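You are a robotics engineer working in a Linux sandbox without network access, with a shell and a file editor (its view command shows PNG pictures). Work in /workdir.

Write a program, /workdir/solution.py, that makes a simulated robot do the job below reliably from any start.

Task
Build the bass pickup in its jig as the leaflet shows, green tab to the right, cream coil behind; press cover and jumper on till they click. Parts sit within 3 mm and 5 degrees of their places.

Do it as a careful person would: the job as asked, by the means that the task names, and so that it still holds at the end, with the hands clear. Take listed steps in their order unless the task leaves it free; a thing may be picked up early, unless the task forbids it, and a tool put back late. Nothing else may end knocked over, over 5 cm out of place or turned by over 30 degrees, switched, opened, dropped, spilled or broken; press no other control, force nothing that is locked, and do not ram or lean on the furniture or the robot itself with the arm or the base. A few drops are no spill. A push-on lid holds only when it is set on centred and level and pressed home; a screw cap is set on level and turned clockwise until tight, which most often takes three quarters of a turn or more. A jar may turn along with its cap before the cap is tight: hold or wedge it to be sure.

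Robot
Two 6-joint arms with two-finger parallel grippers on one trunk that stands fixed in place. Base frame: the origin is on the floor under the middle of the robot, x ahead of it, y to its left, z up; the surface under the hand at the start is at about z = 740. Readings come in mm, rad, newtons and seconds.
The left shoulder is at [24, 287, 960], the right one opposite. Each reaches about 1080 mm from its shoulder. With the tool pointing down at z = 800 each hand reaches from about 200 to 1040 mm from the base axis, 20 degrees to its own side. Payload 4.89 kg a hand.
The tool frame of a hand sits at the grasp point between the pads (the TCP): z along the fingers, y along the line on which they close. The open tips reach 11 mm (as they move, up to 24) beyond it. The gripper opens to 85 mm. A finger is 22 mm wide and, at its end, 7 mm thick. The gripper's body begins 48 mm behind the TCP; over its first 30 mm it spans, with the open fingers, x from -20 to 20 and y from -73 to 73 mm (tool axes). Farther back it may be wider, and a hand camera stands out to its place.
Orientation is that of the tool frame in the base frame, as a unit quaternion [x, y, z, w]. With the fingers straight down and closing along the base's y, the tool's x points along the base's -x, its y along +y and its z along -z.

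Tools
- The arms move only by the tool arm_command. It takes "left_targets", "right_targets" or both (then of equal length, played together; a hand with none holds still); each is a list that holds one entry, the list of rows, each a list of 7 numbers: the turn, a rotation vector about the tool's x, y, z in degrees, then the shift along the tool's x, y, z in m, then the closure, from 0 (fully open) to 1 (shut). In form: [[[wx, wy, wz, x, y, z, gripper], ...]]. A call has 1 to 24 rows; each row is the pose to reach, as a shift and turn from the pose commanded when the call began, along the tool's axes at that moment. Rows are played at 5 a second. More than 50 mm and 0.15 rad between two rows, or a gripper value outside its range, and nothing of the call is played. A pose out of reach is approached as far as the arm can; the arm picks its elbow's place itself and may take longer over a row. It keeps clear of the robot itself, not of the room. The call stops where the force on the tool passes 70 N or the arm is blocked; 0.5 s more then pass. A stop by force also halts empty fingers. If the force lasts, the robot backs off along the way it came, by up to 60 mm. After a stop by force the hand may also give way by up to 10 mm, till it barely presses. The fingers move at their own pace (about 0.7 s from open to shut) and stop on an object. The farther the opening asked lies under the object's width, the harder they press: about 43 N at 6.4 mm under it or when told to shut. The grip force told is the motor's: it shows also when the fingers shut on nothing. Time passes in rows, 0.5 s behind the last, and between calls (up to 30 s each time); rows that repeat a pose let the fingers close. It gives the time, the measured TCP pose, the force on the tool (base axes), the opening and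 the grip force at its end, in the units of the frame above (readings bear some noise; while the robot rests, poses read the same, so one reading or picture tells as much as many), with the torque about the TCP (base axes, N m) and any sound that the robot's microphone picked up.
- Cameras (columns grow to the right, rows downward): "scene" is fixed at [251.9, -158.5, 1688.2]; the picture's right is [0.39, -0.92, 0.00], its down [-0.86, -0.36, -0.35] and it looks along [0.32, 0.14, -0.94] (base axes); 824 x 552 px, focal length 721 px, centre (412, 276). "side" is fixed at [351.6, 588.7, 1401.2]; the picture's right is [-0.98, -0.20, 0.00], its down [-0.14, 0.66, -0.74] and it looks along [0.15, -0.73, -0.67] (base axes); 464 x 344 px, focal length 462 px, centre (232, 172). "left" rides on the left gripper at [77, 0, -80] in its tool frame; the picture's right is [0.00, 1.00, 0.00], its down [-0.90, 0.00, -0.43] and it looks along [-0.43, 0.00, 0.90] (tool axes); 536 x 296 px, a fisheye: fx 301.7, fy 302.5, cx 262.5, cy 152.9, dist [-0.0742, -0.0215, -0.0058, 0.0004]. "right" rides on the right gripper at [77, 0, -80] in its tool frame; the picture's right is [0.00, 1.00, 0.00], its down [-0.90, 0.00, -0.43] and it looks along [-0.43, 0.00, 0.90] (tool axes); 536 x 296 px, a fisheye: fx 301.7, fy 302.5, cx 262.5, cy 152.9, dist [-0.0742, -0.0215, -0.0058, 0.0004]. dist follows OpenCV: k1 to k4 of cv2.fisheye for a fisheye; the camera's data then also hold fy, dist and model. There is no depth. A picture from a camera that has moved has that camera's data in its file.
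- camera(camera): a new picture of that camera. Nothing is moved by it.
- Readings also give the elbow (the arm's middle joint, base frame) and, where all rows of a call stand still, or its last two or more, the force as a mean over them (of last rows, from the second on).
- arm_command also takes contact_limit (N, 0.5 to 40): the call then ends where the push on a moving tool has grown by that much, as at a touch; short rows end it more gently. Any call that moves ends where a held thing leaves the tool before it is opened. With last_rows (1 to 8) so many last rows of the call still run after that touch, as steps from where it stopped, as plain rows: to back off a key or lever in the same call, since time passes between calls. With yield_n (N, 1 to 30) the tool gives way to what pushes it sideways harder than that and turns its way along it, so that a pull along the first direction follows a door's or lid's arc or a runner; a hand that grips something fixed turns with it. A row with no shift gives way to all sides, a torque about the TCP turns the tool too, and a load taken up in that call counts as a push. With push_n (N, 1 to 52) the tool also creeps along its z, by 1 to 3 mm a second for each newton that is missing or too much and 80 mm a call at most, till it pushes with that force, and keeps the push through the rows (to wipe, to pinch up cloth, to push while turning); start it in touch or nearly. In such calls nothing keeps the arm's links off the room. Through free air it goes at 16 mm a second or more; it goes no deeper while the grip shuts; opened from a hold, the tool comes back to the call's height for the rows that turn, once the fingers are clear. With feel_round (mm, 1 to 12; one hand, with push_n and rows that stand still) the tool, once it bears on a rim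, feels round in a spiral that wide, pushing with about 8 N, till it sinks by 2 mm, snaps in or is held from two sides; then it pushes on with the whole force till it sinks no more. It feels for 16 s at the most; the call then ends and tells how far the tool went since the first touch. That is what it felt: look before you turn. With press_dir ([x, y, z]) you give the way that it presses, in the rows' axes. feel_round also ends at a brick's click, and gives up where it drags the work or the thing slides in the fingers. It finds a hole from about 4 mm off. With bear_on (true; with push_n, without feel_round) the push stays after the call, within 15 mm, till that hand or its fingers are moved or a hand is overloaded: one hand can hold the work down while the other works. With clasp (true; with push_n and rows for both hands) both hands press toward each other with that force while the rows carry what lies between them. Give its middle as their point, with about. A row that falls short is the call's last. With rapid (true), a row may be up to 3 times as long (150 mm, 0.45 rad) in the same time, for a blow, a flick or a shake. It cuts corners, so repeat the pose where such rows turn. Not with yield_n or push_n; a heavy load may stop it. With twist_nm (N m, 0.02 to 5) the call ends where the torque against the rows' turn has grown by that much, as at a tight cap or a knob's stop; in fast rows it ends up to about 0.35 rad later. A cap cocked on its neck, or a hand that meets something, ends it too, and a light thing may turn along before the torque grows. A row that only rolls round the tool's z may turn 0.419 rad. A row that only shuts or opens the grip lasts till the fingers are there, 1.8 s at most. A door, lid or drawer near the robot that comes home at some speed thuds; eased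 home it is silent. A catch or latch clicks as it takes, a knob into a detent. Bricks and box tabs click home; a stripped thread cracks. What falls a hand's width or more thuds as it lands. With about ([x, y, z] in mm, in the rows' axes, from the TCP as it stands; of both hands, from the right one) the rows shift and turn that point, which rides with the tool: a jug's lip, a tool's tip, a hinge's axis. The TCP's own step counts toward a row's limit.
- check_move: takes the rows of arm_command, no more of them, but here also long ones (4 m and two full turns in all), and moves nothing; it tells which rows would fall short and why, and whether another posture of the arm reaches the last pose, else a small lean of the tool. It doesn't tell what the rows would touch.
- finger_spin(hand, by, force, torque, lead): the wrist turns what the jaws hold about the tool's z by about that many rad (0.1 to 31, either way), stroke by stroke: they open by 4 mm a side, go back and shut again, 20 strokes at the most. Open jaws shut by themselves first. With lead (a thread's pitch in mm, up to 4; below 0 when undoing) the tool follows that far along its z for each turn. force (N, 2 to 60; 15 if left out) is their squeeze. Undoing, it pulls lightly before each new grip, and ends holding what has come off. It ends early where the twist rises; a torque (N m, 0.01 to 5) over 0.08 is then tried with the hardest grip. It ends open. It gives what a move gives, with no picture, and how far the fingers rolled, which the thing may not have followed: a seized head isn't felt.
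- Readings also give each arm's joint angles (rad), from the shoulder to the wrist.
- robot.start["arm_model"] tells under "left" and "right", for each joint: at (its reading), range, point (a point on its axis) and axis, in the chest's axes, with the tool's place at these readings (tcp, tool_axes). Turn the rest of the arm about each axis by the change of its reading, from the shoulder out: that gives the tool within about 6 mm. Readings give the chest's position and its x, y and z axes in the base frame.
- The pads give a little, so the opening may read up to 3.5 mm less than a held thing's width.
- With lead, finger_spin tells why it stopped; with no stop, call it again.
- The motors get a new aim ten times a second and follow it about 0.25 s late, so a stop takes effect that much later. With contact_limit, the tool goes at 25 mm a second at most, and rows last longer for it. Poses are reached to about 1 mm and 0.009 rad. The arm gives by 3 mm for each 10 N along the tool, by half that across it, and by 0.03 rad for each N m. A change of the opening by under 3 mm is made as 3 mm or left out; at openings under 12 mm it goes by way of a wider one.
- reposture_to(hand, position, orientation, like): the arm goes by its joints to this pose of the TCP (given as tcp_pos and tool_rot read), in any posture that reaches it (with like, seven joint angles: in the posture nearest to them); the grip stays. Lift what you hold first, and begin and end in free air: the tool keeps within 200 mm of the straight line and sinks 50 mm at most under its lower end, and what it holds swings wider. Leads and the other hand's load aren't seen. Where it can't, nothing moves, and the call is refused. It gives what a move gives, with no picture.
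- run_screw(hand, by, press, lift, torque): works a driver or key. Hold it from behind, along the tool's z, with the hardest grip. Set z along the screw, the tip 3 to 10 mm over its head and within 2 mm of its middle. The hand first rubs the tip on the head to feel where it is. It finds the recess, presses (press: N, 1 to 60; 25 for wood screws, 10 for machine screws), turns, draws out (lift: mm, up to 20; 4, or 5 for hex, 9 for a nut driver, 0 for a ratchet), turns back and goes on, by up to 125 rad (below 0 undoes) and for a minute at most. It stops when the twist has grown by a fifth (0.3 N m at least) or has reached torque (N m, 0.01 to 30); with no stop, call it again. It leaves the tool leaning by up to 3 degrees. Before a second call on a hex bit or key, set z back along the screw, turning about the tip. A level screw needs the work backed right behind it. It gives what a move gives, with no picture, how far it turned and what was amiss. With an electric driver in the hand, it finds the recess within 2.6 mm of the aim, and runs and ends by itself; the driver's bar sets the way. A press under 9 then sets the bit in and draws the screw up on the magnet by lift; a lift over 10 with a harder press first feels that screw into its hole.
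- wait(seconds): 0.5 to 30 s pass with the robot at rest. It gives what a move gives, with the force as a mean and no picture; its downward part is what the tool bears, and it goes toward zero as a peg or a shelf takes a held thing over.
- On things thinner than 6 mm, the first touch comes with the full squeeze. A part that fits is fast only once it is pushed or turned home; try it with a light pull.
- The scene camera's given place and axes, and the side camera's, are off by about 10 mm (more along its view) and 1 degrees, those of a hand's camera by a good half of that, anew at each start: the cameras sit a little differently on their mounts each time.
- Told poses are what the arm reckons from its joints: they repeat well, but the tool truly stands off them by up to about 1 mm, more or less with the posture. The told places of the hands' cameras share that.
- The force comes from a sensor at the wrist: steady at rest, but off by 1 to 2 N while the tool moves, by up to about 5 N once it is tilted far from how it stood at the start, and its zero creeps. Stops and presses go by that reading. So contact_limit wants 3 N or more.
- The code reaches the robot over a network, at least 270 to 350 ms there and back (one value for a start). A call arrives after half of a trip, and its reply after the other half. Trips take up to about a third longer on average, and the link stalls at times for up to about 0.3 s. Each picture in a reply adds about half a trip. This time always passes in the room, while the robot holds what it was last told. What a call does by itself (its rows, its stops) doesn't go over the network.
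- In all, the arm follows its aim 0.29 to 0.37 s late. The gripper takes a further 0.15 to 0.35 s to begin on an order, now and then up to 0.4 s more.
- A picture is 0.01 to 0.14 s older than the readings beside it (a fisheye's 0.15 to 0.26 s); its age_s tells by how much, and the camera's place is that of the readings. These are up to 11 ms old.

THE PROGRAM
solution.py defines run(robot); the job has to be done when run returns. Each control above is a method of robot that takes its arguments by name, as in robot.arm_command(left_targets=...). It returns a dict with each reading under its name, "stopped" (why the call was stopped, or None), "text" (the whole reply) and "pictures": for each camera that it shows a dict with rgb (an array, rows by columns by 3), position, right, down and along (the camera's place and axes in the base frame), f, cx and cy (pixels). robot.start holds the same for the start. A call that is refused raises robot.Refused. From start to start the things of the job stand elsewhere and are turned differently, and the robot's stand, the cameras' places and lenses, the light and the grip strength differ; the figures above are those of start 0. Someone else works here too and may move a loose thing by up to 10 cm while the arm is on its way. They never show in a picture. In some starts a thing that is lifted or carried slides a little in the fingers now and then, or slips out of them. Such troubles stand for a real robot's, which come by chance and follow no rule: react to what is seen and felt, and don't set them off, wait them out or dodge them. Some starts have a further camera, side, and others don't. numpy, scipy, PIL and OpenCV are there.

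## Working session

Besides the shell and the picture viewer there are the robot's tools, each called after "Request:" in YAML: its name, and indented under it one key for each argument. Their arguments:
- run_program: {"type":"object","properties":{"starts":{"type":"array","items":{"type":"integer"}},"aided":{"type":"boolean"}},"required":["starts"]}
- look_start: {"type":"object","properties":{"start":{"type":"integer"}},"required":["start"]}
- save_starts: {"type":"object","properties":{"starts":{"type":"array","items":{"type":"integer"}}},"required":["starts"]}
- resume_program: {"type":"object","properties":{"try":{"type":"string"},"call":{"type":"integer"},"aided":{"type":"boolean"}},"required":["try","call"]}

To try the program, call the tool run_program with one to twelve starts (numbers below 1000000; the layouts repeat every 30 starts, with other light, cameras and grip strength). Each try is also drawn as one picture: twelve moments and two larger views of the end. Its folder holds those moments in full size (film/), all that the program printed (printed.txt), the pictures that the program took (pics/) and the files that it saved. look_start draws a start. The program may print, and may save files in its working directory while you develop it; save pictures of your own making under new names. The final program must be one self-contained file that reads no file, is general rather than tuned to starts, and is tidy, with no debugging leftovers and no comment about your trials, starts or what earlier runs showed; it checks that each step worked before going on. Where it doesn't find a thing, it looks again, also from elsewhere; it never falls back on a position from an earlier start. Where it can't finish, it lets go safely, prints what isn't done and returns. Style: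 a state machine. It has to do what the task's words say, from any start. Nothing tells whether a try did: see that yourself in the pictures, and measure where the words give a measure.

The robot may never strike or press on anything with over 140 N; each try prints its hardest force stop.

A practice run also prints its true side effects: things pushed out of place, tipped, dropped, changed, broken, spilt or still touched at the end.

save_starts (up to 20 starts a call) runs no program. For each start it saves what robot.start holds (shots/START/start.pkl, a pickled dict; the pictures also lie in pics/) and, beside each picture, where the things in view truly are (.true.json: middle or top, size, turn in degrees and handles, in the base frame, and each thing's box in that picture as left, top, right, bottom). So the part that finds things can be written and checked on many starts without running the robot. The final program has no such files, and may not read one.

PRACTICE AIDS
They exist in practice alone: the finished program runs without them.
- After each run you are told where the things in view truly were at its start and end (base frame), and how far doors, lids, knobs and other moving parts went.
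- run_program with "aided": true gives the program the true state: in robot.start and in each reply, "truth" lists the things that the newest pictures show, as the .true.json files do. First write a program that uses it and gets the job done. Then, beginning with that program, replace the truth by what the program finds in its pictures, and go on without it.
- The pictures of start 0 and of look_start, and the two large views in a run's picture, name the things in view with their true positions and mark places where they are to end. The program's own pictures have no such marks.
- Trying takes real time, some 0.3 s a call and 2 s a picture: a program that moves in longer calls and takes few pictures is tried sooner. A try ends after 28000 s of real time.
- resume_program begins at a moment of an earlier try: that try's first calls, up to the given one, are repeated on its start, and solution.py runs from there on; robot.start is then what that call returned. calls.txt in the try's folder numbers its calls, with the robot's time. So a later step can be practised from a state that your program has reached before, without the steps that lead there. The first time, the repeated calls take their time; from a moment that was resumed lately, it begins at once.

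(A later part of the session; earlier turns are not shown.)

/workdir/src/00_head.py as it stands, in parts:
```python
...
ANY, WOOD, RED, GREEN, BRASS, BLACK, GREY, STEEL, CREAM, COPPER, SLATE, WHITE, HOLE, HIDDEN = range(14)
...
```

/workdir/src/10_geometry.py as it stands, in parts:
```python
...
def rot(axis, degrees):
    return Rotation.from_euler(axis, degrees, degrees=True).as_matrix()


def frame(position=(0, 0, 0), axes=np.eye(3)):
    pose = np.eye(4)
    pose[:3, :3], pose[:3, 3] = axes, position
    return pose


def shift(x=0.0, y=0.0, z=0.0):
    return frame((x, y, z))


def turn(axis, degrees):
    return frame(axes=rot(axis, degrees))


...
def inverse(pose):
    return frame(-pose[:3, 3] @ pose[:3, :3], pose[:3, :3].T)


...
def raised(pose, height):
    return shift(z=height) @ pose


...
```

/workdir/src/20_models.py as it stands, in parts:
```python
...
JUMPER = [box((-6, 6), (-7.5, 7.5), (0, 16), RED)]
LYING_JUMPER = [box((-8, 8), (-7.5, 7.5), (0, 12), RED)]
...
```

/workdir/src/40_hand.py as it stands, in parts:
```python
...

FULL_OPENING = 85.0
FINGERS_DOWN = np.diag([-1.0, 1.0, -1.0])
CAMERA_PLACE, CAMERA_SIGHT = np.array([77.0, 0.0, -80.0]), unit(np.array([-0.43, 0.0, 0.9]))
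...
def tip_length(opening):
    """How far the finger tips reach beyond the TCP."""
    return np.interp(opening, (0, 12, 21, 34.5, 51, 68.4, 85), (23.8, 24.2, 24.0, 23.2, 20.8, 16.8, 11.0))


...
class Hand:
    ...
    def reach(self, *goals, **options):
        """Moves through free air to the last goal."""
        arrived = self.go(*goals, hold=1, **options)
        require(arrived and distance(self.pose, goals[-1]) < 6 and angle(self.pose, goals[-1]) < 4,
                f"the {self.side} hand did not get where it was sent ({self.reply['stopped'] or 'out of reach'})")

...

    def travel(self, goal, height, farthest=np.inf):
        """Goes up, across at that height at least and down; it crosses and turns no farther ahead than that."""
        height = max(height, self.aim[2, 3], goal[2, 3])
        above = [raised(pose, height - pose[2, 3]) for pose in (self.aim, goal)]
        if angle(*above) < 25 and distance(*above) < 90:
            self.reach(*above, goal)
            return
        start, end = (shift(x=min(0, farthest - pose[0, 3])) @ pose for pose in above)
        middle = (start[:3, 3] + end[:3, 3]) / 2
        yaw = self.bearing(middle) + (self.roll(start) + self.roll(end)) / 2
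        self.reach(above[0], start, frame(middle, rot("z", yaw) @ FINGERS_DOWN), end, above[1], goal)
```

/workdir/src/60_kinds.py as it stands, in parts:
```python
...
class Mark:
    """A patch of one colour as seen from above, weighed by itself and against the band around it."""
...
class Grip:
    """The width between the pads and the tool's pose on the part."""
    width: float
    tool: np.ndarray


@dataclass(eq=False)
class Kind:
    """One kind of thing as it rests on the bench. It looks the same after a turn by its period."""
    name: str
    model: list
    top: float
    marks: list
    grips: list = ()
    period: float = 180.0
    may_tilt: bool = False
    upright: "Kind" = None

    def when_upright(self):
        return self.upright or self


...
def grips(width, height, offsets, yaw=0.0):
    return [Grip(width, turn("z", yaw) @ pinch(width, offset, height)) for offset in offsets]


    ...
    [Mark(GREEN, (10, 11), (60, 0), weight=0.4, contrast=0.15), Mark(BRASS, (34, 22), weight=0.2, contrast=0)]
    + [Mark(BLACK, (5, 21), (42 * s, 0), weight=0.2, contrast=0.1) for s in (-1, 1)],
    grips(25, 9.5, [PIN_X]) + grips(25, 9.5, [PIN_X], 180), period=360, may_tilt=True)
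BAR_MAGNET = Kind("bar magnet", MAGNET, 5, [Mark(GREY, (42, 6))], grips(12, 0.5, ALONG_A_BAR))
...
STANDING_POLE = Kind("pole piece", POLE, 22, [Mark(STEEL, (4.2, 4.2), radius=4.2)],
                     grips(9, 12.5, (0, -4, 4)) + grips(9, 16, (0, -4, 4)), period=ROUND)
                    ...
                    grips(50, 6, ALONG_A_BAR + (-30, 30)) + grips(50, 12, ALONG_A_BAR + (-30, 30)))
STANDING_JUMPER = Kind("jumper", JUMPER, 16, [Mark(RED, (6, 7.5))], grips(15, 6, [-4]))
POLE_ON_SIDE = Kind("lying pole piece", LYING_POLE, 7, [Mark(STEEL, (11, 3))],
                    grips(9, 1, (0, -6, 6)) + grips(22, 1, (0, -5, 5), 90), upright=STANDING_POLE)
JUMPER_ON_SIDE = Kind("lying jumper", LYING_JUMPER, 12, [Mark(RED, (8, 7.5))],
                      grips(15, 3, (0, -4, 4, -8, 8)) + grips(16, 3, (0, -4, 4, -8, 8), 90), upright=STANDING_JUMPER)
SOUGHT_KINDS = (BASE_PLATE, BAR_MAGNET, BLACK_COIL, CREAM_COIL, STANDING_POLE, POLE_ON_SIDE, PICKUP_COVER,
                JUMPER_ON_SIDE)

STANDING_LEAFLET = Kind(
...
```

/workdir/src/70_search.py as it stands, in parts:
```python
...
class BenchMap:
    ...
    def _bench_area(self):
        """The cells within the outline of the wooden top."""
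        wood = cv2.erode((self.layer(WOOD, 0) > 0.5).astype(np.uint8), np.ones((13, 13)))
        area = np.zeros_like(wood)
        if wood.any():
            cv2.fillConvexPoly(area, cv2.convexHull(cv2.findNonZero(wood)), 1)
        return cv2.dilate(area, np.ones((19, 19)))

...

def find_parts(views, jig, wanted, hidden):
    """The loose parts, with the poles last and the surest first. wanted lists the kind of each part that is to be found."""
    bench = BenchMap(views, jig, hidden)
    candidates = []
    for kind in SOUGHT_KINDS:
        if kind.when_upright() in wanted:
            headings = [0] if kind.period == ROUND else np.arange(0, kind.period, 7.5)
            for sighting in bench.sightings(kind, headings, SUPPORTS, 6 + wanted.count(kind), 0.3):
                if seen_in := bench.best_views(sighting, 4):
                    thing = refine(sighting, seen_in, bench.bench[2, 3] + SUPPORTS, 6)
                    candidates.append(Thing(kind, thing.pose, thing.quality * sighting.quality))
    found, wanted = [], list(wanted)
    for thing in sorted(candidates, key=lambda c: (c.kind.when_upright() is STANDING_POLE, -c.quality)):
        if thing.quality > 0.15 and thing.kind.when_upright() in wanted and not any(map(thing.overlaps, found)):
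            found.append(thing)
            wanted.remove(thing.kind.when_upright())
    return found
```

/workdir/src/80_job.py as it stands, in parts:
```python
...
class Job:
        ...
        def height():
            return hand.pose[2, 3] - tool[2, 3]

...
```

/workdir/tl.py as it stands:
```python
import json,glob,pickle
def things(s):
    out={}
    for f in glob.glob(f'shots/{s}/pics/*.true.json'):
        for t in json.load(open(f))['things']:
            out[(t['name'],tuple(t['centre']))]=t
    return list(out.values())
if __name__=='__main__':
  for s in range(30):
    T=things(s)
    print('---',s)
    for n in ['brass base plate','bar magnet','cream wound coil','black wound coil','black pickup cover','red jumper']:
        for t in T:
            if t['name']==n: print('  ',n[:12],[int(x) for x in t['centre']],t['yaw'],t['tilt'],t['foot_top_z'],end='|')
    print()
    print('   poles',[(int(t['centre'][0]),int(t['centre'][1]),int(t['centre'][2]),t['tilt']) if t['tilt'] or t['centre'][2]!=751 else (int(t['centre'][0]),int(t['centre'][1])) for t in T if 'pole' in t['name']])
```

```bash
cd /workdir && python - <<'E'
from tl import things
import numpy as np
for s in range(30):
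    T=things(s)
    lf=[t for t in T if t['name']=='pickup leaflet']
    out=[]
    for t in T:
        if any(k in t['name'] for k in('jumper','base plate','magnet','cover','coil')) or ('pole piece' in t['name'] and t['tilt']>5):
            out.append(f"{t['name'].split()[-1][:4]}({t['centre'][0]:.0f},{t['centre'][1]:.0f},{t['foot_top_z'][0]-740:.0f}|{t['yaw']:.0f}"+(f",t{t['tilt']:.0f}" if t['tilt'] else '')+")")
    print(s,[int(x) for x in lf[0]['centre'][:2]] if lf else None,' '.join(sorted(out)))
E
```

```text
0 None coil(630,-262,0|-91) coil(683,-227,0|-74) cove(675,107,0|-110) jump(559,-277,0|-102,t90) magn(555,143,11|-83) plat(445,66,0|-78,t14)
1 None coil(569,-163,0|-89) coil(696,-120,0|-104) cove(773,282,0|173) jump(642,-144,0|-89,t90) magn(562,196,11|-84) plat(431,208,0|96,t12)
2 None coil(531,-93,0|-109) coil(634,-119,0|-77) cove(642,213,0|-97) jump(655,-45,0|-83,t90) magn(491,246,11|-90) plat(542,291,-1|-94,t9)
3 None coil(614,-213,0|-80) coil(687,-246,0|-93) cove(805,177,0|-73) jump(551,-3,0|140,t90) magn(550,150,11|-98) plat(608,141,11|-90)
4 None coil(574,-146,0|-91) coil(681,-97,0|103) cove(703,240,0|-91) jump(510,-76,0|-33,t90) magn(553,249,11|-100) plat(507,31,-1|-83,t13)
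5 None coil(611,-158,0|-102) coil(738,-142,0|-82) cove(503,305,0|93) jump(484,170,0|-135,t90) magn(628,245,11|-99) plat(734,221,0|-75)
6 None coil(566,-183,0|140) coil(659,-102,0|72) cove(650,208,0|-90) jump(391,-108,0|160,t90) magn(499,196,11|-86) plat(560,191,11|-85)
7 None coil(500,-213,0|-58) coil(634,-264,0|71) cove(652,144,0|-89) jump(483,73,0|170,t90) magn(506,145,11|-87) plat(557,138,11|-90)
8 None coil(535,-124,0|-79) coil(635,-81,0|120) cove(643,246,0|-93) jump(545,-53,0|92,t90) magn(504,249,11|-85) plat(478,143,0|-179,t6)
9 None coil(557,-196,0|-88) coil(652,-273,0|116) cove(645,127,0|-97) jump(518,-195,0|176,t90) magn(488,150,11|-94) plat(557,138,11|-90)
10 None coil(677,-172,0|-91) coil(765,-113,0|-85) cove(753,166,0|92) jump(768,86,0|-5,t90) magn(619,195,11|-91) plat(670,283,0|-93,t5)
11 None coil(594,-262,0|-106) coil(680,-271,0|-74) cove(724,236,0|1) jump(537,18,0|162,t90) magn(566,143,11|-90) piec(629,85,-2|-179,t90) plat(547,-122,0|121)
12 None coil(553,-167,0|-82) coil(640,-179,0|-90) cove(486,-72,0|-95) jump(490,-232,0|-151,t90) magn(491,196,11|-90) plat(557,188,11|-90)
13 None coil(551,-115,0|-93) coil(711,-66,0|78) cove(686,212,0|-94) jump(776,-179,0|-93,t90) magn(541,246,11|-90) plat(503,-11,0|2,t8)
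14 None coil(515,-176,0|-124) coil(625,-160,0|-98) cove(647,177,0|76) jump(579,-155,0|64,t90) magn(489,196,11|-92) plat(557,188,11|-90)
15 None coil(541,-194,0|58) coil(646,-158,0|-76) cove(634,186,0|-102) jump(481,-168,0|39,t90) magn(481,196,11|-88) plat(557,188,11|-90)
16 [796, 10] coil(576,-184,0|-99) coil(641,-132,0|114) cove(644,181,0|88) jump(626,-245,0|21,t90) magn(491,196,11|-90) plat(557,188,11|-90)
17 None coil(498,-190,0|-147) coil(643,-174,0|-101) cove(717,283,0|176) jump(510,-259,0|50,t90) magn(492,200,11|-88) plat(620,175,0|146,t10)
18 None coil(601,-92,0|-112) coil(687,-90,0|-86) cove(690,306,0|-91) jump(558,150,0|-155,t90) magn(537,300,11|-91) plat(591,311,11|92)
19 None coil(593,-89,0|-92) coil(655,-83,0|-105) cove(636,211,0|-90) jump(497,-53,0|-66,t90) magn(532,249,11|-88) piec(516,132,-2|97,t90) plat(403,-16,11|131)
20 None coil(534,-145,0|-95) coil(593,-122,0|-73) cove(649,265,0|-99) jump(654,35,0|100,t90) magn(531,244,11|-86) plat(491,8,0|66)
21 None coil(547,-195,0|-85) coil(633,-177,0|-98) cove(422,247,0|1) jump(384,-241,0|-158,t90) magn(491,196,11|-90) plat(557,188,11|-90)
22 None coil(608,-232,0|-106) coil(687,-252,0|-75) cove(694,173,0|-90) jump(574,-306,0|109,t90) magn(543,146,11|-80) plat(607,138,11|-90)
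23 None coil(595,-216,0|-114) coil(695,-229,0|-95) cove(689,172,0|98) jump(684,87,0|177,t90) magn(541,146,11|-90) plat(593,171,11|87)
24 None coil(548,-181,0|-90) coil(669,-173,0|-89) cove(698,231,0|88) jump(548,41,0|-23,t90) magn(549,197,11|-102) piec(505,183,-2|110,t90) piec(565,10,-2|93,t90) plat(610,190,11|-93)
25 None coil(589,-200,0|110) coil(704,-226,0|-106) cove(698,158,0|-99) jump(709,-65,0|-96,t90) magn(589,142,11|-88) plat(494,148,0|-87,t8)
26 None coil(545,-215,0|-89) coil(627,-144,0|104) cove(637,225,0|101) jump(449,0,0|-94,t90) magn(485,192,11|-90) piec(386,-117,0|-88,t90) plat(498,-83,0|127)
27 [796, 10] coil(596,-152,0|-88) coil(664,-189,0|-81) cove(640,201,0|-94) jump(440,-214,0|-63,t90) magn(491,196,11|-90) piec(570,-96,-2|4,t90) plat(552,194,11|-89)
28 None coil(610,-224,0|-87) coil(709,-264,0|-92) cove(695,141,0|-83) jump(711,34,0|66,t90) magn(536,144,11|-88) plat(528,-71,0|92)
29 None coil(472,-65,0|-121) coil(623,-110,0|-98) cove(644,272,0|-91) jump(553,-3,0|129,t90) magn(486,295,11|-97) plat(555,348,0|91,t8)
```

```bash
cd /workdir && cp -r src src_bak_016 && python - <<'E'
import re
def sub(path, old, new, count=1):
    s=open(path).read()
    assert old in s, (path, old)
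    open(path,'w').write(s.replace(old,new) if count==0 else s.replace(old,new,count))

k='src/60_kinds.py'
sub(k,'''    width: float
    tool: np.ndarray


@dataclass(eq=False)
class Kind:''','''    width: float
    tool: np.ndarray
    fits: bool = True       # whether the part can be fitted with it, or only be moved to a better place

    def spare(self, lean):
        """The same grip with the hand leaning; the finger tips' lower corner keeps its height."""
        to_tips = shift(z=tip_length(self.width))
        tips = raised(self.tool @ to_tips @ turn("y", lean), FINGER_HALF_WIDTH * abs(np.sin(np.radians(lean))))
        return Grip(self.width, tips @ inverse(to_tips), False)


@dataclass(eq=False)
class Kind:''')
sub(k,'''    upright: "Kind" = None

    def when_upright(self):
        return self.upright or self
''','''    tipped: "Kind" = None   # what it becomes when it is tipped onto its +x end

    def ready(self):
        """The kind that it is when it stands as it is to be fitted."""
        return self.tipped.ready() if self.tipped else self

    def spare_grips(self):
        return [grip.spare(lean) for lean in (0, 15, -15, 30, -30) for grip in self.grips]
''')
sub(k,'upright=STANDING_POLE','tipped=STANDING_POLE')
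sub(k,'''JUMPER_ON_SIDE = Kind("lying jumper", LYING_JUMPER, 12, [Mark(RED, (8, 7.5))],
                      grips(15, 3, (0, -4, 4, -8, 8)) + grips(16, 3, (0, -4, 4, -8, 8), 90), upright=STANDING_JUMPER)
''','''JUMPER_ON_SIDE = Kind("lying jumper", LYING_JUMPER, 12, [Mark(RED, (8, 7.5))],
                      grips(15, 3, (0, -4, 4, -8, 8)) + grips(16, 3, (0, -4, 4, -8, 8), 90), tipped=STANDING_JUMPER)
# A jumper on any of its four narrow faces; from above they look alike.
JUMPER_ON_EDGE = Kind("jumper on edge", JUMPER, 16, [], JUMPER_ON_SIDE.grips, tipped=JUMPER_ON_SIDE)
''')
sub(k,'''STANDING_JUMPER = Kind("jumper", JUMPER, 16, [Mark(RED, (6, 7.5))], grips(15, 6, [-4]))''','''STANDING_JUMPER = Kind("jumper", JUMPER, 16, [], grips(15, 6, [-4]))''')

h='src/40_hand.py'
sub(h,'FULL_OPENING = 85.0\n','FULL_OPENING, FINGER_HALF_WIDTH = 85.0, 11.0\n')
sub(h,'''            for s in (-1, 1)
            for half, near, far, foot, top in ((11, 0, 7.3, 0, 38), (8, 7, 16, 10, 42), (19, 0, 31, 42, 102))]''',
'''            for s in (-1, 1) for half, near, far, foot, top in
            ((FINGER_HALF_WIDTH, 0, 7.3, 0, 38), (8, 7, 16, 10, 42), (19, 0, 31, 42, 102))]''')
sub(h,'def travel(self, goal, height, farthest=np.inf):','def travel(self, goal, height, farthest, lean):')
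sub(h,'''        self.reach(above[0], start, frame(middle, rot("z", yaw) @ FINGERS_DOWN), end, above[1], goal)''',
'''        midway = frame(middle, rot("z", yaw) @ rot("y", lean) @ FINGERS_DOWN)
        self.reach(above[0], start, midway, end, above[1], goal)''')

s='src/70_search.py'
sub(s,'when_upright()','ready()',0)
sub(s,'return cv2.dilate(area, np.ones((19, 19)))','return cv2.dilate(area, np.ones((11, 11)))')
sub(s,'''def find_parts(views, jig, wanted, hidden):
    """The loose parts, with the poles last and the surest first. wanted lists the kind of each part that is to be found."""''',
'''def find_parts(views, jig, wanted, hidden, doubts):
    """The loose parts. wanted lists the kind of each; doubts tells how often a thing was sought there in vain."""''')
sub(s,'key=lambda c: (c.kind.ready() is STANDING_POLE, -c.quality)):','key=lambda c: (c.kind.ready() is STANDING_POLE, -c.quality * 0.5 ** doubts(c))):')
E
grep -h "opening\|gripper_width" runs/016_start0/printed.txt | head -3; head -5 runs/016_start0/calls.txt
```

```text
1 3.3 s arm_command
2 6.2 s arm_command
3 10.5 s arm_command
4 10.9 s camera
5 15.5 s arm_command
```

```bash
cd /workdir && diff -r src_bak_016 src | head -120
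```

```text
diff -r src_bak_016/40_hand.py src/40_hand.py
5c5
< FULL_OPENING = 85.0
---
> FULL_OPENING, FINGER_HALF_WIDTH = 85.0, 11.0
21,22c21,22
<             for s in (-1, 1)
<             for half, near, far, foot, top in ((11, 0, 7.3, 0, 38), (8, 7, 16, 10, 42), (19, 0, 31, 42, 102))]
---
>             for s in (-1, 1) for half, near, far, foot, top in
>             ((FINGER_HALF_WIDTH, 0, 7.3, 0, 38), (8, 7, 16, 10, 42), (19, 0, 31, 42, 102))]
133c133
<     def travel(self, goal, height, farthest=np.inf):
---
>     def travel(self, goal, height, farthest, lean):
143c143,144
<         self.reach(above[0], start, frame(middle, rot("z", yaw) @ FINGERS_DOWN), end, above[1], goal)
---
>         midway = frame(middle, rot("z", yaw) @ rot("y", lean) @ FINGERS_DOWN)
>         self.reach(above[0], start, midway, end, above[1], goal)
diff -r src_bak_016/60_kinds.py src/60_kinds.py
20a21,27
>     fits: bool = True       # whether the part can be fitted with it, or only be moved to a better place
> 
>     def spare(self, lean):
>         """The same grip with the hand leaning; the finger tips' lower corner keeps its height."""
>         to_tips = shift(z=tip_length(self.width))
>         tips = raised(self.tool @ to_tips @ turn("y", lean), FINGER_HALF_WIDTH * abs(np.sin(np.radians(lean))))
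>         return Grip(self.width, tips @ inverse(to_tips), False)
33c40,44
<     upright: "Kind" = None
---
>     tipped: "Kind" = None   # what it becomes when it is tipped onto its +x end
> 
>     def ready(self):
>         """The kind that it is when it stands as it is to be fitted."""
>         return self.tipped.ready() if self.tipped else self
35,36c46,47
<     def when_upright(self):
<         return self.upright or self
---
>     def spare_grips(self):
>         return [grip.spare(lean) for lean in (0, 15, -15, 30, -30) for grip in self.grips]
73c84
< STANDING_JUMPER = Kind("jumper", JUMPER, 16, [Mark(RED, (6, 7.5))], grips(15, 6, [-4]))
---
> STANDING_JUMPER = Kind("jumper", JUMPER, 16, [], grips(15, 6, [-4]))
75c86
<                     grips(9, 1, (0, -6, 6)) + grips(22, 1, (0, -5, 5), 90), upright=STANDING_POLE)
---
>                     grips(9, 1, (0, -6, 6)) + grips(22, 1, (0, -5, 5), 90), tipped=STANDING_POLE)
77c88,90
<                       grips(15, 3, (0, -4, 4, -8, 8)) + grips(16, 3, (0, -4, 4, -8, 8), 90), upright=STANDING_JUMPER)
---
>                       grips(15, 3, (0, -4, 4, -8, 8)) + grips(16, 3, (0, -4, 4, -8, 8), 90), tipped=STANDING_JUMPER)
> # A jumper on any of its four narrow faces; from above they look alike.
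> JUMPER_ON_EDGE = Kind("jumper on edge", JUMPER, 16, [], JUMPER_ON_SIDE.grips, tipped=JUMPER_ON_SIDE)
diff -r src_bak_016/70_search.py src/70_search.py
36c36
<         return cv2.dilate(area, np.ones((19, 19)))
---
>         return cv2.dilate(area, np.ones((11, 11)))
111,112c111,112
< def find_parts(views, jig, wanted, hidden):
<     """The loose parts, with the poles last and the surest first. wanted lists the kind of each part that is to be found."""
---
> def find_parts(views, jig, wanted, hidden, doubts):
>     """The loose parts. wanted lists the kind of each; doubts tells how often a thing was sought there in vain."""
116c116
<         if kind.when_upright() in wanted:
---
>         if kind.ready() in wanted:
123,124c123,124
<     for thing in sorted(candidates, key=lambda c: (c.kind.when_upright() is STANDING_POLE, -c.quality)):
<         if thing.quality > 0.15 and thing.kind.when_upright() in wanted and not any(map(thing.overlaps, found)):
---
>     for thing in sorted(candidates, key=lambda c: (c.kind.ready() is STANDING_POLE, -c.quality * 0.5 ** doubts(c))):
>         if thing.quality > 0.15 and thing.kind.ready() in wanted and not any(map(thing.overlaps, found)):
126c126
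<             wanted.remove(thing.kind.when_upright())
---
>             wanted.remove(thing.kind.ready())
```

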